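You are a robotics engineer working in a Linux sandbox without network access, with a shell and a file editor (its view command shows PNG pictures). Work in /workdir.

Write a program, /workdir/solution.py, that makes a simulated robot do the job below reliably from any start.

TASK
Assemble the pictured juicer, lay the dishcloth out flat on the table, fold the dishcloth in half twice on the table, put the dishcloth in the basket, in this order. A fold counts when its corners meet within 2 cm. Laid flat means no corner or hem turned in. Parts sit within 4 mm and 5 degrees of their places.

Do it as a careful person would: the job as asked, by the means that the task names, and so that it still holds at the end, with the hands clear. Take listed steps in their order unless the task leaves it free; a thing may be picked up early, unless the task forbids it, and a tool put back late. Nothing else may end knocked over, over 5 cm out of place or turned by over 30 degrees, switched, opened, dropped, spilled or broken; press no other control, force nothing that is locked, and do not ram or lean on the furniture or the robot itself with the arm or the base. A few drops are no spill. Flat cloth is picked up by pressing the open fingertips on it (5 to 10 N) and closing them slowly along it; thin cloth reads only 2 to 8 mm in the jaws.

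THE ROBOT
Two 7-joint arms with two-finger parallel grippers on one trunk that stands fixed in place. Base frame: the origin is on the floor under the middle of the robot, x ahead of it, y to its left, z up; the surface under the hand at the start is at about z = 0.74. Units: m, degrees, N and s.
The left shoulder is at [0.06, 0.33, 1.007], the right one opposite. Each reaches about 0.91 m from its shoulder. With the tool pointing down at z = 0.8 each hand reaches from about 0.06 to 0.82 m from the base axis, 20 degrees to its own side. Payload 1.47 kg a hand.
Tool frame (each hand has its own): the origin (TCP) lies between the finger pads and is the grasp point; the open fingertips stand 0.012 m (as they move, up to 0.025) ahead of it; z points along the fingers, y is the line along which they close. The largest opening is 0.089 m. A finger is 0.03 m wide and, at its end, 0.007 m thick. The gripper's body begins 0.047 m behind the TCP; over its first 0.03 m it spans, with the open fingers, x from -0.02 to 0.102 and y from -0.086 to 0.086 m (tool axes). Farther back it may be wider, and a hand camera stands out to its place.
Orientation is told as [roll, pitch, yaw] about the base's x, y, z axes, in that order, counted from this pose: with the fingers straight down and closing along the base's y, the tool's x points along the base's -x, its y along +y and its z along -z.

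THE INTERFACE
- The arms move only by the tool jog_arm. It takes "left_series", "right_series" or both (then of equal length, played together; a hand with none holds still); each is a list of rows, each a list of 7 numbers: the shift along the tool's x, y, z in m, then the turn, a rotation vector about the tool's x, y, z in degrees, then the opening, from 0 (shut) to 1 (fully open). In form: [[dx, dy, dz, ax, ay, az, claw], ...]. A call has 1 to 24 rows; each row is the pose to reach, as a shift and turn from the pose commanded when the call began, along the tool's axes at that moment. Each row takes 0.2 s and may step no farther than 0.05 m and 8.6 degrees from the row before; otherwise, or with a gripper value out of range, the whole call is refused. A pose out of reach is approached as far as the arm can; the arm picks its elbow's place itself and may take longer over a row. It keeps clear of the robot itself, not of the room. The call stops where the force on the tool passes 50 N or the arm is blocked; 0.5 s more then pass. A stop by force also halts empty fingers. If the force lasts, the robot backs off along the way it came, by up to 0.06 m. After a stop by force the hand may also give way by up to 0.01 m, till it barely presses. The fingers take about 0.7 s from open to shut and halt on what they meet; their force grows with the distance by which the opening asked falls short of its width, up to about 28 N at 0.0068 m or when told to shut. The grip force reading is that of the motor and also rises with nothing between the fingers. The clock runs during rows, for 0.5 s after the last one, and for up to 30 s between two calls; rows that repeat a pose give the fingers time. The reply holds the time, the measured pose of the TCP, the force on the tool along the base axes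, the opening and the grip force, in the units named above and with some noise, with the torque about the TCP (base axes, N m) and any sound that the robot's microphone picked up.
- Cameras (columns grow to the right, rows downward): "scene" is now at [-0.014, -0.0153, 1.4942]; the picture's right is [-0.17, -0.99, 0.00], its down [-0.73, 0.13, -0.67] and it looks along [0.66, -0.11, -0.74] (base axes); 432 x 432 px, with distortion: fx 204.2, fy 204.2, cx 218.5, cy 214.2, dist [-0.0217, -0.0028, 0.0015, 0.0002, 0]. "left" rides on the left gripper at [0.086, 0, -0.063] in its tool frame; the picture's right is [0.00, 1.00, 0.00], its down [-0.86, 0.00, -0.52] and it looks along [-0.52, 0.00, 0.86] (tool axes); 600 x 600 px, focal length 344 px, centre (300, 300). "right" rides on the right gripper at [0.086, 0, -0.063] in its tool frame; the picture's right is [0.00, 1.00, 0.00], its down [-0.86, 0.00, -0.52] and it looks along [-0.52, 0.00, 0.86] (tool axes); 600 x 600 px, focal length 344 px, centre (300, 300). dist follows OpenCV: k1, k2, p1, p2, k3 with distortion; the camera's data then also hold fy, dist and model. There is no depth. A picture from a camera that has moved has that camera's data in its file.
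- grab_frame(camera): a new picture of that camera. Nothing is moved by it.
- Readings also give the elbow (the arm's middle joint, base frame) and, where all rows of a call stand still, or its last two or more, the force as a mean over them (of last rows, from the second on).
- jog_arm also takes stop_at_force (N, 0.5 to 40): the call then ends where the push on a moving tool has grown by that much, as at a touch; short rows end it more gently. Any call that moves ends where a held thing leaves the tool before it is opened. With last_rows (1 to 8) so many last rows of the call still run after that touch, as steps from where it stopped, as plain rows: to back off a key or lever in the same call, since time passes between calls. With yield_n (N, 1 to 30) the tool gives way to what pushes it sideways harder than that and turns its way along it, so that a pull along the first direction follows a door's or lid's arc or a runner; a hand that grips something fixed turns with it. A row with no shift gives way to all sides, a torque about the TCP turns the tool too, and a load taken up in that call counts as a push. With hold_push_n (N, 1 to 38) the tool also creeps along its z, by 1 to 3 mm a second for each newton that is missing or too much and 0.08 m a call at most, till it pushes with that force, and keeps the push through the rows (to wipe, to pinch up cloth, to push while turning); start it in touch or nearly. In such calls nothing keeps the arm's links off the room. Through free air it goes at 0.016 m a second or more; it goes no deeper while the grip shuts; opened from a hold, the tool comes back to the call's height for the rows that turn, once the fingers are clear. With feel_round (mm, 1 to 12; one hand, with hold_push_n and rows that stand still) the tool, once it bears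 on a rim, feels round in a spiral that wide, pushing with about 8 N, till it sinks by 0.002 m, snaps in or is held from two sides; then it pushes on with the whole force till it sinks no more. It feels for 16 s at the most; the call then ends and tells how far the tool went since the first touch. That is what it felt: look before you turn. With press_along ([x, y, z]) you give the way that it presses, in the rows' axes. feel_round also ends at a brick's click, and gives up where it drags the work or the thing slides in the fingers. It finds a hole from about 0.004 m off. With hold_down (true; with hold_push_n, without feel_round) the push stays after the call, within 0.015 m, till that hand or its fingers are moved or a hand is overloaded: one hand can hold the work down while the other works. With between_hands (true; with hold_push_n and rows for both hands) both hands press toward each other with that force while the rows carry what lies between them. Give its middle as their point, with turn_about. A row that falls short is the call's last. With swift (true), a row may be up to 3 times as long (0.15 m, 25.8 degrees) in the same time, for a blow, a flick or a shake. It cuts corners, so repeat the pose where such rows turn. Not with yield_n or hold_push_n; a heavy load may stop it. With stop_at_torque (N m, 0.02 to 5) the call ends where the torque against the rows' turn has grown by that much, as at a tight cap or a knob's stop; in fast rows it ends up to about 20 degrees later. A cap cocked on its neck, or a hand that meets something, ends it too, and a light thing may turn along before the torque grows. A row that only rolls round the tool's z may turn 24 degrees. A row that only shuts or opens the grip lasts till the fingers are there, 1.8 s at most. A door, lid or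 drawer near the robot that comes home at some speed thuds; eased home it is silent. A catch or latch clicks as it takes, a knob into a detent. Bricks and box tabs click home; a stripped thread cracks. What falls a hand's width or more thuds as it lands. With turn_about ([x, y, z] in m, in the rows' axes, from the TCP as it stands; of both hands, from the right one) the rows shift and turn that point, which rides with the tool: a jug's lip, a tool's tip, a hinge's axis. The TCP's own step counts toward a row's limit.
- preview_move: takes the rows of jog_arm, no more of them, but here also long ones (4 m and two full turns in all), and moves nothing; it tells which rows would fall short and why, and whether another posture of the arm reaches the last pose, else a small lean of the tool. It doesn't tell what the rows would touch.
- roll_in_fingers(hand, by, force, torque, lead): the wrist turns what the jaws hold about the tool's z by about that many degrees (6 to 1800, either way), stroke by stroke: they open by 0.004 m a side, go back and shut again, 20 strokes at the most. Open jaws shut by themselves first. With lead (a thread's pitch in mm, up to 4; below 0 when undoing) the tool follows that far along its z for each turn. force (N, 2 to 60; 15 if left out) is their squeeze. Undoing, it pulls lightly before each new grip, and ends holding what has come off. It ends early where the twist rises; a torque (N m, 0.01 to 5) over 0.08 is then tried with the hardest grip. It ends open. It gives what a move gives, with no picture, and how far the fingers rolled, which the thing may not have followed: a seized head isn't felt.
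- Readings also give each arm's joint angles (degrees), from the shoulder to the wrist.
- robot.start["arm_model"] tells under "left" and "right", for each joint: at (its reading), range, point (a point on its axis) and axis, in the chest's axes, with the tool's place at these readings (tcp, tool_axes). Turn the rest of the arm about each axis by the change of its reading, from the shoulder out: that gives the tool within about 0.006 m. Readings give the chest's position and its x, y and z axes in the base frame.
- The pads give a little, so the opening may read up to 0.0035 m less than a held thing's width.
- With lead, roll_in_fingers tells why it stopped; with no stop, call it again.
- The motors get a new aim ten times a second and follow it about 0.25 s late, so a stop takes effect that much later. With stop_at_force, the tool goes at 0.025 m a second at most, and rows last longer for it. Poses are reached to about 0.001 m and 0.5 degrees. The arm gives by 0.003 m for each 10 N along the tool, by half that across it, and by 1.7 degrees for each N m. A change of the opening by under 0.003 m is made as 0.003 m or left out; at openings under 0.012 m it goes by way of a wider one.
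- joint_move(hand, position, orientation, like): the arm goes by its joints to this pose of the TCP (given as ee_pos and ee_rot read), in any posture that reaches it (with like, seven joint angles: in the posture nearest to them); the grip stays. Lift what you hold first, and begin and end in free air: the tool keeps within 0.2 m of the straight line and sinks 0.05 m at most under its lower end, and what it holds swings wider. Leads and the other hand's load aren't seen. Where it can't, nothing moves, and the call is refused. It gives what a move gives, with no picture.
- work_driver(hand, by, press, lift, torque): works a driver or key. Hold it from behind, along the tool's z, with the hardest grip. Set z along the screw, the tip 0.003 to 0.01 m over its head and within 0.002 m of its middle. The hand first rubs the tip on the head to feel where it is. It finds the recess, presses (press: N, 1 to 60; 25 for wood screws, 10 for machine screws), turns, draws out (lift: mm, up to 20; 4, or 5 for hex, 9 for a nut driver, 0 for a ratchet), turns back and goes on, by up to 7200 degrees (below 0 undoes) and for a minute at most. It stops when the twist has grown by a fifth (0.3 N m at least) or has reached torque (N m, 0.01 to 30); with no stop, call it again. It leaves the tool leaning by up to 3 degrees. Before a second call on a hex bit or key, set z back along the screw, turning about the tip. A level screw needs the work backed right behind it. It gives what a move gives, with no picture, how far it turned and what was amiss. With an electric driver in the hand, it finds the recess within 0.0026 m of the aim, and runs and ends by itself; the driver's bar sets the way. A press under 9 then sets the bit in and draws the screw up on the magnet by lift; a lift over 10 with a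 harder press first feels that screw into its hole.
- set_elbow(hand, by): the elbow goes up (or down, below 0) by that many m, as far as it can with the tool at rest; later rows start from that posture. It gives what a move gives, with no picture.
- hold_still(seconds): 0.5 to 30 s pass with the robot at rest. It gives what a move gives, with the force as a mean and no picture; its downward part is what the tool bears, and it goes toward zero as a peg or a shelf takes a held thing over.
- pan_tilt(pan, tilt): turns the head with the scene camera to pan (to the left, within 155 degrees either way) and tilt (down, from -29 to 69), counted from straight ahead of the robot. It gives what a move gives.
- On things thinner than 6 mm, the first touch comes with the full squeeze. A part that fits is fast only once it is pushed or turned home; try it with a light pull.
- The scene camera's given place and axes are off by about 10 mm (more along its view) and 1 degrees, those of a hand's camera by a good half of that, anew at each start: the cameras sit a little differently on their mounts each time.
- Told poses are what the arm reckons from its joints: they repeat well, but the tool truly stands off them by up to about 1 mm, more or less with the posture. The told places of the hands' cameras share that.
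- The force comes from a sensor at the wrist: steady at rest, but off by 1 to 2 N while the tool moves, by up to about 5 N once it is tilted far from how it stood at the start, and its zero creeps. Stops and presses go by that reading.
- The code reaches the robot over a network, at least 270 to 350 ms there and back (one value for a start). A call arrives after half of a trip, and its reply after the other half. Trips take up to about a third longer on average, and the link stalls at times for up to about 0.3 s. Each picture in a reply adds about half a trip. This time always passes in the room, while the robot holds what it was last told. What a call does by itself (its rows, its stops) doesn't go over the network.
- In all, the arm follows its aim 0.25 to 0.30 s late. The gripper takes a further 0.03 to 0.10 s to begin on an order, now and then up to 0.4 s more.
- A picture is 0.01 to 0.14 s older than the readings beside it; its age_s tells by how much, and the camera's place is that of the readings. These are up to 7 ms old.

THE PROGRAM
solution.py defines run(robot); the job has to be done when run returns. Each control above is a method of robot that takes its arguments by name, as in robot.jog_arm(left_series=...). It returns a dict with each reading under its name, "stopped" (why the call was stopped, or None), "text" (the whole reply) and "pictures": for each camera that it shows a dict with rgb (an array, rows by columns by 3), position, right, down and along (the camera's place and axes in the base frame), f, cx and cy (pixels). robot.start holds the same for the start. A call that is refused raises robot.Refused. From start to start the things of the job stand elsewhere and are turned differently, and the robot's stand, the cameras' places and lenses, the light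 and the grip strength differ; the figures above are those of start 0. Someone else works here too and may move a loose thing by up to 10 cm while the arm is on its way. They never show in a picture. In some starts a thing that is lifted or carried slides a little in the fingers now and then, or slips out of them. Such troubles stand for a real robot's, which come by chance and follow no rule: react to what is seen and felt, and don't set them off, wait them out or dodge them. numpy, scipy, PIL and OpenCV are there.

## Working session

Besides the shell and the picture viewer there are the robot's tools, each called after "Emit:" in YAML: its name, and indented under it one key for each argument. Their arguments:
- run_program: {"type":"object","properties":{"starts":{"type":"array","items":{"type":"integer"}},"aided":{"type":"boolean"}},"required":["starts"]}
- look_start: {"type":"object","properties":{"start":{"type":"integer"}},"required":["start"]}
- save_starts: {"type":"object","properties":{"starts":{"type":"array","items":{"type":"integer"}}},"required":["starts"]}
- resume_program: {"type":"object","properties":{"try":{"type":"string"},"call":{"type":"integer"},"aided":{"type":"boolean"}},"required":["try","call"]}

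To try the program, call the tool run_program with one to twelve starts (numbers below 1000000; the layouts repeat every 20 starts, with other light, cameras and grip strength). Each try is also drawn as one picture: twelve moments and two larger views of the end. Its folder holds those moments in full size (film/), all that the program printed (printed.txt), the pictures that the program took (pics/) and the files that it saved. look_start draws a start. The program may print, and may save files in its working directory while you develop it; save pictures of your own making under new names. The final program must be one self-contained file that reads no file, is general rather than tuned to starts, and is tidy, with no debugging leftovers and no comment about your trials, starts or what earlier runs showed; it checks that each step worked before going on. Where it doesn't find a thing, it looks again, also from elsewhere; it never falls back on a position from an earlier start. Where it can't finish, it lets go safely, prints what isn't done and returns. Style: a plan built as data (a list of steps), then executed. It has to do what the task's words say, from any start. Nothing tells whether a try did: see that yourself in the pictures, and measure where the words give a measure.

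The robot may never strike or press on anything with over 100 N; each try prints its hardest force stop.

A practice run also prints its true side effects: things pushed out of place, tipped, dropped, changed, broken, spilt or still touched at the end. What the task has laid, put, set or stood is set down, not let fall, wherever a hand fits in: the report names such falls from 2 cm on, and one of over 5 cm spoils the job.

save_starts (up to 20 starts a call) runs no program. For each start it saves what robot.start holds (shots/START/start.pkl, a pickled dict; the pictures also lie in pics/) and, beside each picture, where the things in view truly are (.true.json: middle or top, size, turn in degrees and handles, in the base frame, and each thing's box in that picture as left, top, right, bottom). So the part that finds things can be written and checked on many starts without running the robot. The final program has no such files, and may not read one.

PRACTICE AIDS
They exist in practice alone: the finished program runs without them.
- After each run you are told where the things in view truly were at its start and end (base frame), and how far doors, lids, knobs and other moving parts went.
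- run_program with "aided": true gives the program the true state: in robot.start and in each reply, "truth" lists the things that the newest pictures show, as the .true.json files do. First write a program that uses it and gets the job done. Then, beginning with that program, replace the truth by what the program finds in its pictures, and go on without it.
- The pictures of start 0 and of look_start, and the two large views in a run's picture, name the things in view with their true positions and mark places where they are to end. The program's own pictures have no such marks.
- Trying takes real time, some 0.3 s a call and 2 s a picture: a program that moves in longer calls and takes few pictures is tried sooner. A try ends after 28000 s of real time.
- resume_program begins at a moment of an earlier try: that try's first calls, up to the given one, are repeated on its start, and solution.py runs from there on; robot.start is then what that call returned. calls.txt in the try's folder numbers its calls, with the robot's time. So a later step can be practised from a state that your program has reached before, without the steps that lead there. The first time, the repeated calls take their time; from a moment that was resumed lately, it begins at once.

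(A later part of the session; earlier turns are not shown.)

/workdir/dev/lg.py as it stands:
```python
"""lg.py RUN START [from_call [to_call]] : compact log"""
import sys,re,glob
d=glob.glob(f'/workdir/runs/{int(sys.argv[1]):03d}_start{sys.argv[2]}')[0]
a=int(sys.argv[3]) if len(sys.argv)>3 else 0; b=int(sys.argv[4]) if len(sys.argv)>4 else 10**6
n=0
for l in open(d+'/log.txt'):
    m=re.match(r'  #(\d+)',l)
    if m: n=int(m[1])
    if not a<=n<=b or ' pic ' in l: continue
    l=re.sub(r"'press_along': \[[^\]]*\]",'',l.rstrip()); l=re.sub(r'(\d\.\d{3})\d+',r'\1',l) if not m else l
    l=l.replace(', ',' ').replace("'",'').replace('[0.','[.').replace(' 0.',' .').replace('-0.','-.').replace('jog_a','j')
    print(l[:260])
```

```bash
cd /workdir && cat src/c_juicer.py; ls dev; cat dev/t_side.py dev/t_open.py dev/mkset.py
```

```text
# ---------------------------------------------------------------- assembling the juicer

@dataclass(frozen=True)
class Fitting:
    """How a part is taken and where it sits.

    The fingertips reach down to `tips` over its foot and `aside` from its axis, around a
    spot `width` thick.  Seated, its foot is `seat` over the foot of `base`, the part that
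    centres it, and has `play` to either side.  It wedges in over the last `taper` of the way.
    """
    part: Part
    base: Part
    seat: float
    tips: float
    width: float
    aside: float = 0.0
    play: float = 0.0
    taper: float = 0.0
    clicks: bool = False


CUP_TAPER = 4.5
HANDLE_BEARING = -90.0
PITCHES = (0, 7, -7, 14, -14)
PART_SURVEY = (((0.45, 0.3), 0.46, 40, 31), ((0.48, 0.25), 0.42, 90, 10), ((0.45, 0.35), 0.42, 180, 0),
               ((0.5, 0.1), 0.46, 180, -20), ((0.45, 0.15), 0.42, 260, 10))
CLOTH_SURVEY = (((0.36, -0.5), 0.42, 180, 0), ((0.45, -0.3), 0.42, 180, 0), ((0.6, -0.15), 0.47, 180, -25),
                ((0.5, -0.1), 0.42, 100, 10), ((0.5, -0.15), 0.42, 260, 10), ((0.55, -0.1), 0.48, 320, 31))


def survey(body, hand, stations):
    return body.survey(hand, [viewpoint((*xy, TABLE), *rest) for xy, *rest in stations])


def hand_points(tool, opening):
    """Points on the outside of the fingers and under the gripper's body."""
    body = itertools.product(np.linspace(-0.02, 0.102, 7), np.linspace(-0.05, 0.05, 5), [-0.047])
    return np.vstack([*finger_points(opening), *body]) @ axes_of(tool).T + tool[:3]


def carried(tool, start, end, twist=0.0):
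    """The tool pose that takes a held part from one sighting to another, twisted on its axis."""
    change = end.axes @ turn(twist * UP) @ start.axes.T
    return pose_of(end.foot + change @ (tool[:3] - start.foot), change @ axes_of(tool))


class Juicer:
    """The parts, where they were last seen, and the left hand's work on them."""

    def __init__(self, body):
        self.body = body
        self.seen, self.homes, self.stack, self.views = {}, {}, [STAND], []
        self.handle = HANDLE_BEARING

    # Looking

    def search(self):
        """Find the stand and the loose parts from high above."""
        self.body.park("right")
        self.views, taken = survey(self.body, "left", PART_SURVEY), []
        for part in PARTS:
            if part is STAND or part not in self.stack:
                seen = scan_rings(part, self.views, np.array([0.5, 0.22, TRAY]), (0.3, 0.44), 0.002, taken)
                log("search", part.name, seen, SPY.foot(part))
                if seen.score > 0.5 or part not in self.seen:
                    taken.append((seen.foot, part.radius))
                    self.note(part, replace(seen, foot=np.r_[seen.foot[:2], support(part, self.views, seen)]))

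    def note(self, part, seen):
        """Remember where a part is; the parts that are assembled move together."""
        shift = np.r_[(seen.foot - self.seen.get(part, seen).foot)[:2], 0]
        if part in self.stack and length(shift) > 0.004:
            for other in self.stack:
                self.seen[other] = replace(self.seen[other], foot=self.seen[other].foot + shift)
        self.seen[part] = seen
        if self.is_loose(part):
            self.homes[part] = seen

    def is_loose(self, part):
        return self.seen[part].foot[2] < TRAY + 0.002

    def from_above(self, part, rolls=(0, 45, -45, 90, -90)):
        """A picture from as straight above a part as the arm can get."""
        body, target = self.body, self.seen[part].foot + part.height * UP
        inward = body.arms["left"].heading(target) + 180
        for slant, roll in itertools.product((0, 15, 30), rolls):
            tool = viewpoint(target, 0.19, inward + roll, slant)
            if body.reaches("left", tool, at_height(tool, max(tool[2], self.level()))):
                self.travel(tool, FULL_OPENING)
                return body.look("left")
        raise Trouble(f"the {part.name} is out of reach")

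    def true_up(self):
        """Shift the left camera's mount so that the stand is seen in one place from all sides."""
        terms, feet = [], []
        for roll in (100, -100, 0):
            view = self.from_above(STAND, (roll, roll / 2, 0))
            seen = fit_rings(STAND, [view], scan_rings(STAND, [view], self.seen[STAND].foot, 0.008))
            terms.append(np.c_[np.eye(2), -view.axes[:2, :2]])
            feet.append(seen.foot[:2] - self.seen[STAND].foot[:2])
        terms, feet = np.vstack([*terms, np.diag([0, 0, 0.2, 0.2])]), np.r_[np.ravel(feet), np.zeros(4)]
        answer = np.linalg.lstsq(terms, feet)[0]
        log("true_up", answer, terms @ answer - feet)
        if abs(terms @ answer - feet).max() < 0.001:
            self.body.cameras["left"][0][:2] += answer[2:]

    def locate(self, part):
        """Measure a part from above; look farther afield if it has gone."""
        for _ in range(4):
            view, foot = self.from_above(part), self.seen[part].foot
            near = scan_rings(part, [view], foot, 0.008)
            log("locate", part.name, near, SPY.foot(part))
            if near.score > 0.58:
                self.note(part, fit_rings(part, [view], near))
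                return view
            taken = [(seen.foot, other.radius) for other, seen in self.seen.items()
                     if other is not part and not (part in self.stack and other in self.stack)]
            far = scan_rings(part, [view], foot, 0.14, 0.002, taken)
            log("  far", far)
            if far.score < 0.55:
                self.search()
            elif part in self.stack:
                self.note(part, far)
            else:
                self.note(part, replace(far, foot=np.r_[far.foot[:2], support(part, [view], far)]))
        raise Trouble(f"the {part.name} is not to be seen standing anywhere")

    # Moving

    def top(self, parts):
        return max(self.seen[part].foot[2] + part.height for part in parts)

    def level(self):
        """The height at which the empty hand clears all parts."""
        return self.top(self.seen) + 0.06

    def travel(self, goal, opening=None, hanging=0.0):
        """Take the left hand to a pose, over all the parts on the way."""
        self.body.travel("left", goal, self.level() + hanging, opening)

    def clearance(self, part, tool, opening):
        points, least = hand_points(tool, opening), 0.015
        for other, seen in self.seen.items():
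            if other is not part:
                radius = 0.092 if other is CUP else other.radius
                beside = np.linalg.norm(points[:, :2] - seen.foot[:2], axis=1) - radius
                least = min(least, np.maximum(beside, points[:, 2] - seen.foot[2] - other.height).min())
        return least

    def grasps(self, fitting, views):
        """Ways to take an upright part, as (side, yaw, lean, yaw at its seat)."""
        part, level = fitting.part, np.zeros(2)
        if part is CUP:
            handle = handle_bearing(views, self.seen[part])
            return [(handle + 180, handle + flip, toward(handle) * CUP_TAPER, HANDLE_BEARING + flip)
                    for flip in (-90, 90)]
        if part is SIEVE:
            tab = tab_bearing(views, self.seen[part])
            return [(side, side, level, self.handle + 180) for side in (tab, tab + 180)]
        return [(0, yaw, level, self.handle + 180) for yaw in range(0, 360, 15)]

    def choose_grasp(self, fitting, views, opening):
        """The reachable grasp with the most room, and the hand's yaw at the part's seat."""
        part, arm, choices = fitting.part, self.body.arms["left"], []
        for (side, yaw, lean, seat_yaw), pitch in itertools.product(self.grasps(fitting, views), PITCHES):
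            tips = fitting.tips + FINGER_WIDTH / 2 * abs(toward(pitch)[1])
            tool = tips_at(fitting.aside * toward(side), tips, yaw, lean + pitch * toward(yaw), fitting.width)
            tool = carried(tool, Sighting(np.zeros(3)), self.seen[part])
            rolls = abs(arm.roll(tool)) + abs(arm.roll(pose(self.seen[STAND].foot, 0, seat_yaw)))
            camera_to_leaflet = max(0.3, -toward(yaw)[0]) * (part is SIEVE)
            merit = (self.clearance(part, tool, opening) - 0.02 * camera_to_leaflet - 1e-5 * rolls
                     - 0.001 * abs(pitch))
            choices.append((merit, tool, seat_yaw))
        for _, tool, seat_yaw in sorted(choices, key=lambda choice: -choice[0]):
            if self.body.reaches("left", tool, at_height(tool, self.level() + fitting.tips)):
                return tool, seat_yaw
        raise Trouble(f"the {part.name} is out of reach")

    def holds(self, fitting):
        return -0.0033 < self.body.width("left") - fitting.width < 0.0022

    def let_go(self, fitting, seen):
        body = self.body
        body.grip("left", fitting.width + 0.008, rows=2)
        self.seen[fitting.part] = seen
        body.move("left", at_height(body.aim["left"], seen.foot[2] + fitting.part.height + 0.045))

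    def take(self, fitting):
        """Grasp a part and lift it; tell how it is held, or None if that has not worked."""
        body, part = self.body, fitting.part
        above = self.locate(part)
        seen, opening = self.seen[part], fitting.width + (0.022 if fitting.width < 0.02 else 0.014)
        tool, _ = self.choose_grasp(fitting, [above, *self.views], opening)
        self.travel(at_height(tool, seen.foot[2] + part.height + 0.085), FULL_OPENING)
        slanted = body.look("left")
        again = fit_rings(part, [slanted], seen)
        log("take", seen, again, SPY.foot(part))
        if again.score < 0.4 or length(again.foot - seen.foot) > 0.004:
            return None
        tool, seat_yaw = self.choose_grasp(fitting, [above, slanted], opening)
        body.settle("left", np.r_[at_height(tool, max(tool[2], seen.foot[2] + part.height + 0.034)), opening])
        if body.move("left", tool, stop_at_force=6):
            return None
        body.grip("left", 0, rows=4)
        if not self.holds(fitting):
            body.grip("left", opening)
            return None
        grasp = body.tool("left")
        if not fitting.aside:
            closing = axes_of(grasp)[:, 1]
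            seen = replace(seen, foot=seen.foot - closing * (closing @ (seen.foot - grasp[:3])))
        log("held", seen, SPY.foot(part))
        body.move("left", shifted(body.aim["left"], z=0.02), step=0.01)
        return grasp, seen, seat_yaw

    def seat_of(self, fitting):
        """Where a part belongs: on its base, and as near the stand's axis as its play allows."""
        foot = self.seen[fitting.base].foot + fitting.seat * UP
        off = (self.seen[STAND].foot - foot)[:2]
        return Sighting(foot + np.r_[unit(off) * min(length(off), fitting.play), 0])

    def lower(self, seat, force=4):
        """Lower the held part till it bears; tell how far short of its seat that is."""
        self.body.move("left", shifted(seat, z=-0.008), stop_at_force=force, step=0.003)
        return self.body.tool("left")[2] - seat[2]

    def insert(self, fitting, seat):
        """Lower the held part into its seat, feeling for it if it lands on a rim."""
        body, slack = self.body, 0.004 if fitting.clicks else 0.0025
        short = self.lower(seat)
        log("touch", round(short * 1000, 1), SPY.foot(fitting.part), SPY.foot(fitting.base))
        if slack < short < fitting.taper and self.holds(fitting):
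            short = self.lower(seat, force=9)
            log("pushed", round(short * 1000, 1), SPY.foot(fitting.part), SPY.foot(fitting.base))
        if slack < short < 0.03 and self.holds(fitting):
            body.move("left", body.aim["left"], wait=3, hold_push_n=9, feel_round=5)
            body.move("left", shifted(body.aim["left"], z=0.003))
            short = self.lower(at_height(body.aim["left"], seat[2]))
            log("felt", round(short * 1000, 1), SPY.foot(fitting.part), SPY.foot(fitting.base))
        return -0.004 < short < slack and self.holds(fitting)

    def put(self, fitting, grasp, held, seat_yaw):
        """Set the held part in its seat, or back where it stood if it does not go in."""
        body, goal = self.body, self.seat_of(fitting)
        seat = carried(grasp, held, goal, seat_yaw - grasp[5])
        over = shifted(seat, z=self.top(self.stack) - goal.foot[2] + 0.022)
        self.travel(over, hanging=fitting.tips)
        body.settle("left", over)
        if self.holds(fitting) and self.insert(fitting, seat):
            self.let_go(fitting, goal)
            return True
        if self.holds(fitting):
            home = self.homes[fitting.part]
            back = carried(grasp, held, home)
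            self.travel(shifted(back, z=0.035), hanging=fitting.tips + 0.015)
            self.lower(back)
            self.let_go(fitting, home)
        return False

    def press(self, fitting):
        """Press a part home with the shut fingertips; tell whether it is home."""
        body, seen = self.body, self.seen[fitting.part]
        tool = tips_at(seen.foot, seen.foot[2] + fitting.part.height, body.aim["left"][5])
        for force in (28, 36):
            self.travel(shifted(tool, z=0.03), 0.0)
            body.settle("left", shifted(tool, z=0.01))
            body.move("left", shifted(tool, z=-0.016), stop_at_force=force, step=0.002)
            clicked, short = body.heard_click(), body.tool("left")[2] - tool[2]
            log("press", round(short * 1000, 1), clicked, SPY.foot(fitting.part))
            body.move("left", shifted(tool, z=0.02))
            if clicked:
                return True
        return abs(short) < 0.002

    def sits(self, fitting):
        """Whether the part is seen level in its place."""
        part, goal = fitting.part, self.seen[fitting.base].foot + fitting.seat * UP
        view = self.from_above(part)
        seen = self.seen[part] = fit_rings(part, [view], scan_rings(part, [view], goal, 0.012))
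        log("sits", seen, SPY.foot(part), "\n   fit5", fit_rings(part, [view], seen, 5))
        if part is CUP:
            self.handle = handle_bearing([view], seen)
        if part in (SIEVE, LIME, LEMON):
            strainer = fit_rings(STRAINER, [view], self.seen[STRAINER])
            log("   strainer", strainer, SPY.foot(STRAINER))
            self.note(STRAINER, strainer)
            goal[:2] = strainer.foot[:2]
        return seen.score > 0.5 and length(seen.foot - goal) < 0.004

    def fit(self, fitting):
        """Put one part on the juicer."""
        log("=====", fitting.part.name)
        for attempt in range(6):
            if (attempt or fitting.base is STAND) and self.is_loose(fitting.part):
                self.locate(self.stack[-1])
            taken = self.take(fitting)
            if (taken and self.put(fitting, *taken) and (not fitting.clicks or self.press(fitting))
                    and self.sits(fitting)):
                self.stack.append(fitting.part)
                return
            log("RETRY", SPY.foot(fitting.part))
        raise Trouble(f"the {fitting.part.name} does not sit in its place")


FITTINGS = (
    Fitting(CUP, STAND, seat=0.016, tips=0.05, width=0.0056, aside=0.0507, taper=0.009),
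    Fitting(STRAINER, CUP, seat=0.063, tips=0.006, width=0.01, play=0.001),
    Fitting(SIEVE, STRAINER, seat=0.004, tips=0.007, width=0.004, aside=0.03, play=0.0005),
    Fitting(LIME, STRAINER, seat=0.004, tips=0.005, width=0.038, clicks=True),
    Fitting(LEMON, LIME, seat=0.0, tips=0.005, width=0.058),
    Fitting(DOME, STRAINER, seat=0.016, tips=0.0555, width=0.012, play=0.001),
    Fitting(GRIP, DOME, seat=0.0545, tips=0.006, width=0.029, clicks=True),
)
build.sh
bway.py
cache
cal.py
calt.py
caps.py
col.py
crop.py
cs.py
data.py
e_cloth_017.py
ed.py
ends.py
env.py
f1.py
f2.py
flip.py
grips.py
hook.py
jsum.py
k1.py
layouts.py
lg.py
lib0.py
looks.py
mkset.py
mont.py
pics.py
pr.sh
prof.py
prof2.py
prof3.py
res.sh
sec.sh
sheet.py
slides.py
snaps.sh
src_028
src_035
src_048
strip.py
sum.py
t1.py
t2.py
t_cal.py
t_cal2.py
t_cal3.py
t_find.py
t_hang.py
t_heap.py
t_ik.py
t_lay.py
t_open.py
t_reach.py
t_room.py
t_side.py
t_sup.py
top.py
two.py
x1.py
x10.py
x10h.py
x11.py
x12.py
x13.py
x14.py
x2.py
x3.py
x4.py
x5.py
x6.py
x7.py
x8.py
x9.py
"""offline: flatness and side choice on the looks of a run"""
exec(open('/workdir/dev/env.py').read())
import re
def log(*a): print('   ',*a)
class R: pass
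for d in sorted(glob.glob(f'/workdir/runs/{int(sys.argv[1]):03d}_start*')):
    F=files(d,'right'); cam=camera(d,'right'); k=0; idx=[]; s=int(d.split('start')[1])
    for l in open(d+'/log.txt'):
        if 'pic right' in l: k+=1; n=re.match(r'  #(\d+)',l)[1]
        if l.startswith('look'): idx.append((k-1,n))
    off=len(F)-k
    r=R(); r.start=pickle.load(open(f'/workdir/shots/{s%20}/start.pkl','rb')); b=Body(r)
    T=truth0(d); J=Juicer(b); J.seen[STAND]=Sighting(np.r_[T['juicer stand']['centre'][:2],TABLE]); C=Cloth(b,J)
    t=T.get('basket') or T['linen tray']; C.basket=Basket(np.array((t.get('centre') or t['top'])[:2]),t['yaw'])
    for i,n in idx:
        V=[View(load(F[j+off]),*cam) for j in (i-1,i)]
        C.outline=O=Outline(V,(0.45,-0.3)); t0=time.time(); C.tried=[]
        print(s,n,O.is_rectangle(CLOTH_SIZE,.014,.01)); C.best_side(); print('    t',round(time.time()-t0,1))
exec(open('/workdir/dev/env.py').read())
S=pickle.load(open('/workdir/dev/cache/outlines.pkl','rb'))
for k,e in S.items():
    if 'flat' not in e['step'] or e['open']<0.6: continue
    O=object.__new__(Outline); O.__dict__.update(e['outline'])
    q=O.quad; idx=[O.index_of(c.place) for c in q]; n=len(O.points)
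    def seg(a,b): return O.raised[(a+np.arange((b-a)%n))%n]
    sides=[length(q[(i+1)%4].place-q[i].place) for i in range(4)]
    true=[e['corners'][np.argmin(np.linalg.norm(e['corners'][:,:2]-c.place,axis=1))] for c in q]
    r=lambda i,s:O.raised[(idx[i]+s*np.arange(0,25))%n].mean()*1000
    print(k,e['open'],'A%.2f'%(O.area/CLOTH_SIZE.prod()),'far %d near %d'%(sides[2]*1000,sides[0]*1000),'| Lside %.1f Lfar %.1f Rside %.1f Rfar %.1f'%(r(3,1),r(3,-1),r(2,-1),r(2,1)),'q %.2f %.2f'%(q[3].quality,q[2].quality),'| off L %d R %d'%(1000*length(true[3][:2]-q[3].place),1000*length(true[2][:2]-q[2].place)),'up %d %d'%(1000*true[3][2]-741,1000*true[2][2]-741))
"""mkset.py RUN...: cache the outlines of all looks of the spread step, with the truth"""
exec(open('/workdir/dev/env.py').read())
import re,ast
f='/workdir/dev/cache/outlines.pkl'; S=pickle.load(open(f,'rb')) if os.path.exists(f) else {}
for run in sys.argv[1:]:
  for d in sorted(glob.glob(f'/workdir/runs/{int(run):03d}_start*')):
    F=files(d,'right'); cam=camera(d,'right'); k=0; idx=[]; s=int(d.split('start')[1]); step=''; basket=None; edge=None
    for l in open(d+'/log.txt'):
        if 'pic right' in l: k+=1; n=int(re.match(r'  #(\d+)',l)[1])
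        if l.startswith('STEP'): step=l[5:].strip()
        if l.startswith('basket ') and 'centre' in l: basket=[float(x) for x in re.findall(r'-?\d+\.?\d*',l)[1:4]]
        if l.startswith('table'): edge=[float(x) for x in l.split()[1:3]]
        m=re.search(r"\('CLOTH', (\[\[.*?\]\]), ([\d.]+), ([\d.]+)\)",l)
        if l.startswith('look') and m: idx.append((k-1,n,step,np.array(ast.literal_eval(m[1])),float(m[2]),basket,edge))
    off=len(F)-k; T=truth0(d)
    for i,n,step,c,o,basket,edge in idx:
        if (int(run),s,n) in S: continue
        V=[View(load(F[j+off]),*cam) for j in (i-1,i)]
        O=Outline(V,c[:,:2].mean(0))
        S[int(run),s,n]=dict(outline=dict(O.__dict__),step=step,corners=c,open=o,basket=basket,edge=edge,stand=T['juicer stand']['centre'],files=[F[j+off] for j in (i-1,i)],cam=cam)
pickle.dump(S,open(f,'wb')); print(len(S))
```

```bash
cd /workdir && ls runs | tail -30 | tr '\n' ' '; ls runs/048_start74 | head; for r in 046 047 048; do f=$(ls -d runs/${r}_start* | head -1); grep -n "end = pose(tail" $f/*.py; done; cat dev/x14.py; cat dev/env.py; cat dev/f2.py; cat dev/sum.py
```

```text
040_start45 041_start45 042_start45 043_start45 044_start45 045_start45 046_start45 047_start50 047_start51 047_start52 047_start53 047_start54 047_start55 047_start56 047_start57 047_start58 047_start59 048_start60 048_start61 048_start62 048_start63 048_start64 048_start65 048_start66 048_start69 048_start73 048_start74 048_start76 048_start79 049_start60 calls.txt
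cameras.pkl
film
film.png
log.txt
pics
printed.txt
solution.py
states.pkl
truth.pkl
1652:        end = pose(tail - (depth + 0.004) * inward, TABLE + 0.01, start[5], -15 * inward)
1652:        end = pose(tail - (depth + 0.004) * inward, TABLE + 0.01, start[5], -15 * inward)
1687:        end = pose(tail - (depth - 0.002) * inward - 0.004 * across(inward), TABLE + 0.01, start[5], -15 * inward)
def experiment(robot):
    b, J, C = restored(robot)
    def iron(force, wait, back=0.05, opening=0.042):
        c = true_corners(); k = 3
        o = c[[(k+1)%4, (k+2)%4, (k+3)%4], :2]
        corner = o[0] + o[2] - o[1]; d = unit(unit(corner - o[0]) + unit(corner - o[2]))
        yaw = 180 + wrap(bearing(across(d)) - 180, 180)
        tool = tips_at(corner - back * d, TABLE + 0.001, yaw)
        C.hover('right', tool, 0.0)
        b.move('right', shifted(tool, z=0.008), step=0.02)
        shares = np.r_[np.zeros(5), np.linspace(0, 1, 10)]
        b.move('right', *[np.r_[shifted(b.aim['right'], op / 2 * d), op] for op in shares * opening], wait=2, hold_push_n=force)
        log('pressed', corner, SPY.cloth())
        for _ in range(wait): b.move('right', b.aim['right'], wait=20, hold_push_n=force)
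        b.move('right', shifted(b.aim['right'], z=0.06), step=0.015)
        log('ironed', force, wait, SPY.cloth())
        C.look()
    iron(4, 0); iron(8, 2); iron(8, 0, 0.06); iron(20, 1, 0.055)
import glob, json, os, pickle, sys, time
for _f in sorted(glob.glob('/workdir/src/*.py')): exec(compile(open(_f).read(),_f,'exec'))
def log(*a): pass
class SPY:
    foot=staticmethod(lambda p:None)
np.set_printoptions(precision=4,suppress=True,linewidth=170)
def load(f):
    p={k:(np.array(v) if isinstance(v,list) else v) for k,v in json.load(open(f[:-4]+'.json')).items()}
    p['rgb']=np.ascontiguousarray(cv2.imread(f)[:,:,::-1]); return p
def files(d,h): return [f for f in sorted(glob.glob(d+f'/pics/*_{h}.png'),key=lambda s:int(os.path.basename(s).split('_')[0])) if not os.path.basename(f).startswith('000_')]
def camera(d,h,n=5):
    if os.path.exists(d+'/cameras.pkl'):
        c=pickle.load(open(d+'/cameras.pkl','rb'))
        if h in c: return c[h]
    c=f'/workdir/dev/cache/{os.path.basename(d)}_{h}.pkl'
    if not os.path.exists(c):
        pics=[load(f) for f in files(d,h)[:n]]; pickle.dump((fit_mount(pics),colour_cast(pics)),open(c,'wb'))
    return pickle.load(open(c,'rb'))
def views(d,h):
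    c=camera(d,h); return [View(load(f),*c) for f in files(d,h)]
def sheet(ims,out='/workdir/v/m.png',cols=4,size=None):
    ims=[np.ascontiguousarray(i if i.ndim==3 else np.dstack([i]*3)).astype(np.uint8) for i in ims]
    if size: ims=[cv2.resize(i,(size,int(size*i.shape[0]/i.shape[1])),interpolation=cv2.INTER_AREA if size<i.shape[1] else cv2.INTER_CUBIC) for i in ims]
    H=max(i.shape[0] for i in ims); W=max(i.shape[1] for i in ims)
    ims=[np.pad(i,((0,H-i.shape[0]),(0,W-i.shape[1]),(0,0))) for i in ims]
    cols=min(cols,len(ims))
    while len(ims)%cols: ims.append(ims[0]*0)
    cv2.imwrite(out,np.vstack([np.hstack(ims[i:i+cols]) for i in range(0,len(ims),cols)])[:,:,::-1])
NAMES={'stand':'juicer stand','cup':'juice cup','strainer':'pip strainer','sieve':'pulp sieve','lime':'lime cone','lemon':'lemon cone','dome':'dust dome','grip':'dome grip'}
def true_foot(t):
    c=np.array([*t['centre'][:2],t['foot_top_z'][0]])
    if t['name']=='juice cup': c[:2]-=0.018*toward(t['yaw'])
    return c

def truth0(d):
    T={}
    for n,tr,*_ in pickle.load(open(d+'/truth.pkl','rb')):
        for t in tr: T.setdefault(t['name'],t)
    return T
KEY={p:NAMES[p.name.split()[0]] for p in PARTS}
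if os.path.exists('/workdir/v/m.png'): os.remove('/workdir/v/m.png')
def draw_outline(O,view,half=0.25,step=0.0012,truth=None,centre=None):
    g=Map(O.centre if centre is None else centre,half,step); im=np.clip(g.of(view,view.rgb,0.742)[::-1,::-1]*1.25,0,255).astype(np.uint8).copy()
    P=lambda p:tuple(int(round(v)) for v in (g.xy.shape[0]-1-(np.array(p[:2])-g.origin)/g.step)[::-1])
    for p,r in zip(O.points,O.raised): cv2.circle(im,P(p),0,(255,255,0) if r<0.004 else (0,0,255),-1)
    for c in O.corners:
        cv2.line(im,P(c.place),P(c.place+.03*c.onward),(0,255,0),1); cv2.line(im,P(c.place),P(c.place+.03*c.backward),(255,255,255),1); cv2.putText(im,'%.2f'%c.quality,P(c.place),0,.5,(0,0,0),2)
    for i,c in enumerate(truth or []): cv2.circle(im,P(c),3,(0,255,255),1)
    return im
"""corner offsets (along the packet toward its crease, across toward its open side, up) from the mean, layer by layer from the bottom of the table's stack"""
import sys,re,glob,ast,numpy as np,pickle
def cloth(l):
    m=re.search(r"\('CLOTH', (\[\[.*?\]\]), ([\d.]+), ([\d.]+)\)",l)
    return m and np.array(ast.literal_eval(m[1]))
I=lambda v:re.sub(r' +',' ',str(np.round(1000*np.array(v)).astype(int))).replace('[ ','[')
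for d in sorted(glob.glob(f'/workdir/runs/{int(sys.argv[1]):03d}_start*')):
    L=open(d+'/log.txt').read().split('\n'); s=[i for i,l in enumerate(L) if l.startswith('STEP put')]
    if not s: continue
    s=s[-1]; c=cloth(next(l for l in L[s::-1] if l.startswith('look'))); o=np.argsort(c[:,2]); out=[]
    f=lambda c,u:' '.join(I(np.r_[(p-c.mean(0))[:2]@np.array([u,[u[1],-u[0]]]).T]) for p in c[o])
    out.append('F2 '+f(c,np.array([-1,0])))
    for l in L[s:]:
        if l.startswith('basket Basket') or re.match(r'basket [\d.]+ ',l): yaw=np.radians(float(re.search(r'yaw=(-?\d+)',l)[1])+180)
        if l.startswith('basket way'): out.append('pitch '+l.split()[2])
        if l.startswith('scooped'): out.append('sc '+f(cloth(l),np.array([-1,0])))
        if l.startswith('released'): out.append('IN '+f(cloth(l),np.array([np.cos(yaw),np.sin(yaw)]))+' z'+I(cloth(l)[o,2]-.745))
    print(d[-2:],' | '.join(out))
"""sum.py RUN [v]: per start, the true state of the cloth at the end of each step"""
import sys,re,glob,ast,itertools,numpy as np
def cloth(l):
    m=re.search(r"\('CLOTH', (\[\[.*?\]\]), ([\d.]+), ([\d.]+)\)",l)
    return m and (np.array(ast.literal_eval(m[1])),float(m[2]),float(m[3]))
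def mm(v): return '/'.join(str(int(round(1000*x))) for x in v)
for d in sorted(glob.glob(f'/workdir/runs/{int(sys.argv[1]):03d}_start*'),key=lambda s:int(s.split('start')[1])):
    out=[]; n=0; step=''; last=None
    def close():
        if last is None: return
        c,o,top=last; D=sorted(np.linalg.norm(a-b) for a,b in itertools.combinations(c,2))
        if 'flat' in step: out.append(f"FLAT@{n} open {o} up {mm(c[:,2]-.741)} sides {mm(np.linalg.norm(c-np.roll(c,1,0),axis=1))}")
        elif 'once' in step: out.append(f"F1@{n} {mm(D[:2])}")
        elif 'again' in step: out.append(f"F2@{n} {mm(D[-1:])}")
        elif 'put the' in step: out.append(f"IN@{n} {mm(D[-1:])}")
    for l in open(d+'/log.txt'):
        m=re.match(r'  #(\d+)',l)
        if m: n=int(m[1])
        if l.startswith('STEP'): close(); step=l; last=None
        if l.startswith('look') and cloth(l):
            last=cloth(l)
            if 'flat' in step: out.append(f'{last[1]}@{n}')
        if l.startswith('stretched'): s=float(l.split()[1])
        if l.startswith('over') and 'flat' in step: out.append(f'[{s:.3f}]')
        if l.startswith('draw'): out.append('draw')
        if l.startswith('scooped'): out.append(f"w{float(l.split()[1])*1000:.1f}")
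        if l.startswith(('SLIP','TROUBLE')): out.append(f'!!@{n} '+l.strip()[:60])
        if l.startswith(('RuntimeError','ValueError','TypeError','IndexError','AttributeError','NameError','KeyError')): out.append('!!'+l.strip()[:80])
        if m and 'STOP' in l and 'STOP force' not in l and '): force' not in l and 'fit the' not in step: out.append(f'!@{n} '+l.split('STOP ')[1][:40].strip())
        if m and ('OOR' in l or 'would meet' in l): out.append(f'oor@{n}')
        if l.startswith('wall'): out.append(l.strip())
    print(d.split('start')[1],' '.join(out))
```

```bash
cd /workdir && python3 dev/lg.py 48 74 195 240 | cut -c1-260; python3 dev/f2.py 48
```

```text
  #196 456.7 j 15  r [.3007 -.5348 .7785] [-44.8 .0 90.9] F[.4 .3 -1.2] w0.0853
  #197 460.1 j 13  r [.264 -.5351 .7612] [-45.7 .2 91.0] F[3.36 .16 10.88] w0.0032
scooped .003 (CLOTH [[.652 -.46 .746] [.26 -.471 .733] [.257 -.465 .754] [.65 -.458 .747]] .51 .762)
  #199 467.1 j 24  r [.5577 -.5341 .8554] [1.7 .1 90.8] F[.1 .5 .0] w0.0029
  #200 469.7 j 9  r [.6407 -.5342 .7746] [15.0 .0 90.8] F[.0 .7 .6] w0.0029
over (CLOTH [[.65 -.46 .745] [.639 -.472 .775] [.661 -.468 .762] [.648 -.457 .746]] .25 .775)
  #202 472.4 j 7  r [.6619 -.5346 .7741] [15.0 .0 90.8] F[.0 .5 .2] w0.0423
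  #203 474.6 j 3  r [.6625 -.5334 .8334] [15.0 .0 90.9] F[.2 .5 .3] w0.0423
released (CLOTH [[.65 -.46 .743] [.659 -.468 .755] [.664 -.465 .742] [.648 -.457 .745]] .26 .761)
  #205 478.3 j 8  r [.577 -.5051 1.0988] [15.0 .0 91.0] F[.0 .3 .2] w0.0423
  #206 482.1 joint 0  r [.5096 -.6111 1.1] [-.1 16.1 179.9] F[.3 .6 -.4] w0.0423
  #207 484.0 j 3  r [.5096 -.611 1.1] [-.1 16.1 179.9] F[.23 .62 -.34] w0.0887
  #209 486.7 joint 0  r [.606 -.4517 1.0706] [-.1 .1 179.8] F[.2 .5 .2] w0.0887
look (OUT area .029 whole 1 size .200 .154 [(0.464 -.61 .57) (0.66 -.609 .8) (0.662 -.46 .44) (0.465 -.459 .68)] (CLOTH [[.65 -.46 .743] [.659 -.468 .755] [.664 -.465 .742] [.648 -.457 .745]] .26 .761))
rect [ .003 -.001  .001 -.001] -.004 .002 [(0.68) (0.57) (0.8) (0.44)]
STEP put the dishcloth in the basket
  #211 488.9 j 2  r [.606 -.4516 1.0887] [-.1 .1 179.8] F[.3 .6 .1] w0.0887
  #212 491.7 joint 0  r [.7657 -.4918 1.089] [-.3 41.0 179.7] F[.0 .4 -.7] w0.0887
  #214 493.7 joint 0  r [.7355 -.3314 1.0788] [-.1 46.0 179.7] F[.5 .5 -1.2] w0.0887
basket .895 Basket(centre=([ .868 -.41 ]) yaw=-60)
  #216 500.5 j 21  r [.5591 -.5329 .8464] [-.2 -.1 91.2] F[.3 .4 .0] w0.0499
shows 274 1.0
  #218 502.7 j 4  r [.56 -.5332 .7753] [-.3 -.1 91.2] F[.3 .6 .4] w0.0505
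  #219 505.5 j 10 {hold_push_n: 4} r [.5596 -.5334 .7662] [-.3 -.1 91.2] F[-.3 .88 2.11] w0.0505
  #220 511.1 j 24 {hold_push_n: 4} r [.3558 -.538 .7663] [-.2 .1 91.4] F[1.6 .8 3.8] w0.0505
  #221 512.4 j 2  r [.3533 -.5382 .8236] [.0 .0 91.2] F[.2 .6 .0] w0.0499
slid (CLOTH [[.446 -.464 .743] [.455 -.472 .756] [.46 -.469 .742] [.444 -.461 .745]] .27 .756)
jut [ .456 -.535] [ .259  -.540]
  #222 515.6 j 12  r [.2469 -.5398 .8089] [-45.2 -.1 91.5] F[.0 .3 -.6] w0.0847
  #224 519.9 j 15  r [.3006 -.5387 .7786] [-45.0 .0 91.4] F[-.1 .3 -.8] w0.0847
  #225 523.3 j 13  r [.2634 -.5396 .7599] [-45.8 .2 91.5] F[2.82 .51 9.37] w0.0064
scooped .006 (CLOTH [[.444 -.463 .744] [.443 -.47 .756] [.455 -.469 .743] [.442 -.461 .745]] .25 .767)
basket way 33
  #227 529.6 j 24  r [.4085 -.5397 .9872] [-3.9 .0 91.4] F[.0 .9 .0] w0.0043
  #228 535.2 j 24  r [.7966 -.6063 1.0028] [.1 32.7 176.9] F[.51 .35 -.93] w0.0043
over (CLOTH [[.815 -.609 .801] [.825 -.574 .812] [.835 -.589 .798] [.819 -.594 .803]] .08 1.021)
  #230 541.1 j 18  r [.8098 -.3623 .7803] [.0 33.0 177.1] F[.3 1.0 .8] w0.0043
  #232 543.8 j 7  r [.8111 -.3376 .7794] [.0 32.9 177.0] F[.2 .3 -.8] w0.0299
  #233 546.0 j 3  r [.8118 -.3375 .8404] [.0 32.9 177.0] F[.3 .4 -.4] w0.0299
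released (CLOTH [[.815 -.525 .765] [.822 -.499 .746] [.829 -.529 .746] [.817 -.526 .746]] .19 .807)
  #235 548.8 j 7  r [.8115 -.3371 1.088] [-.1 32.9 177.0] F[.2 .5 -.6] w0.0299
  #236 550.4 joint 0  r [.7655 -.4891 1.0894] [-.2 41.1 179.8] F[.3 1.2 -.9] w0.0299
  #237 552.3 j 3  r [.7655 -.4895 1.0891] [-.2 41.1 179.7] F[.35 .45 -.9] w0.0887
  #239 555.0 joint 0  r [.7352 -.3311 1.0795] [.3 46.0 -179.8] F[.3 .5 -.8] w0.0887
basket .824 Basket(centre=([ .869 -.412]) yaw=-60)
look (OUT area .020 whole 1 size .204 .136 [(0.822 -.529 .58) (0.901 -.485 .16) (0.911 -.471 .43) (0.903 -.364 .35) (0.836 -.331 .06) (0.754 -.346 .36)] (CLOTH [[.815 -.525 .765] [.822 -.499 .746] [.829 -.529 .746] [.817 -.526 .746]] .19 .807))
stowed -.007
STEP take the hands clear
61 F2 [3 1] [2 3] [-1 -2] [-3 -2] | sc [1 1] [-1 3] [-1 -2] [1 -2] | pitch 27 | IN [-6 1] [-3 -2] [-2 5] [11 -4] z[9 2 1 2]
63 F2 [-2 2] [-3 -1] [4 2] [-1 -2] | sc [-3 2] [-2 -1] [3 3] [3 -3] | pitch 9 | IN [-4 -2] [-3 6] [-1 -2] [8 -2] z[7 3 2 1]
65 F2 [4 2] [2 3] [-1 -1] [-3 -3] | sc [1 2] [-1 2] [-2 -2] [1 -3] | pitch 18 | IN [-6 3] [-6 1] [-2 4] [14 -8] z[12 2 1 1]
66 F2 [-7 1] [11 0] [5 4] [-8 -5] | sc [-7 1] [9 -1] [3 4] [-4 -4] | pitch 24 | IN [-5 0] [1 2] [1 -3] [3 2] z[10 19 19 1]
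69 F2 [4 -2] [4 4] [-3 1] [-4 -3] | sc [2 -2] [2 4] [-2 0] [0 -2] | pitch 9 | IN [-3 4] [-2 -1] [-1 0] [6 -2] z[11 4 2 1]
73 F2 [7 3] [6 2] [-5 -3] [-8 -3] | sc [5 3] [4 3] [-4 -3] [-5 -3] | pitch 15 | IN [0 0] [0 -1] [-3 4] [4 -3] z[16 2 2 1]
74 F2 [-9 -3] [5 3] [7 6] [-4 -6] | sc [-9 -3] [2 3] [4 5] [3 -4] | pitch 33 | IN [-12 3] [-2 -8] [-4 -6] [17 11] z[1 20 1 1]
76 F2 [4 -1] [10 6] [-10 -3] [-6 -2] | sc [4 0] [9 6] [-10 -3] [-4 -2] | pitch 18 | IN [-3 0] [2 -5] [-4 2] [5 3] z[11 5 2 1]
79 F2 [5 5] [6 2] [-6 -3] [-5 -4] | sc [3 4] [3 1] [-6 -3] [-1 -3] | pitch 0 | IN [-2 1] [-1 2] [-2 2] [6 -5] z[15 5 3 1]
```

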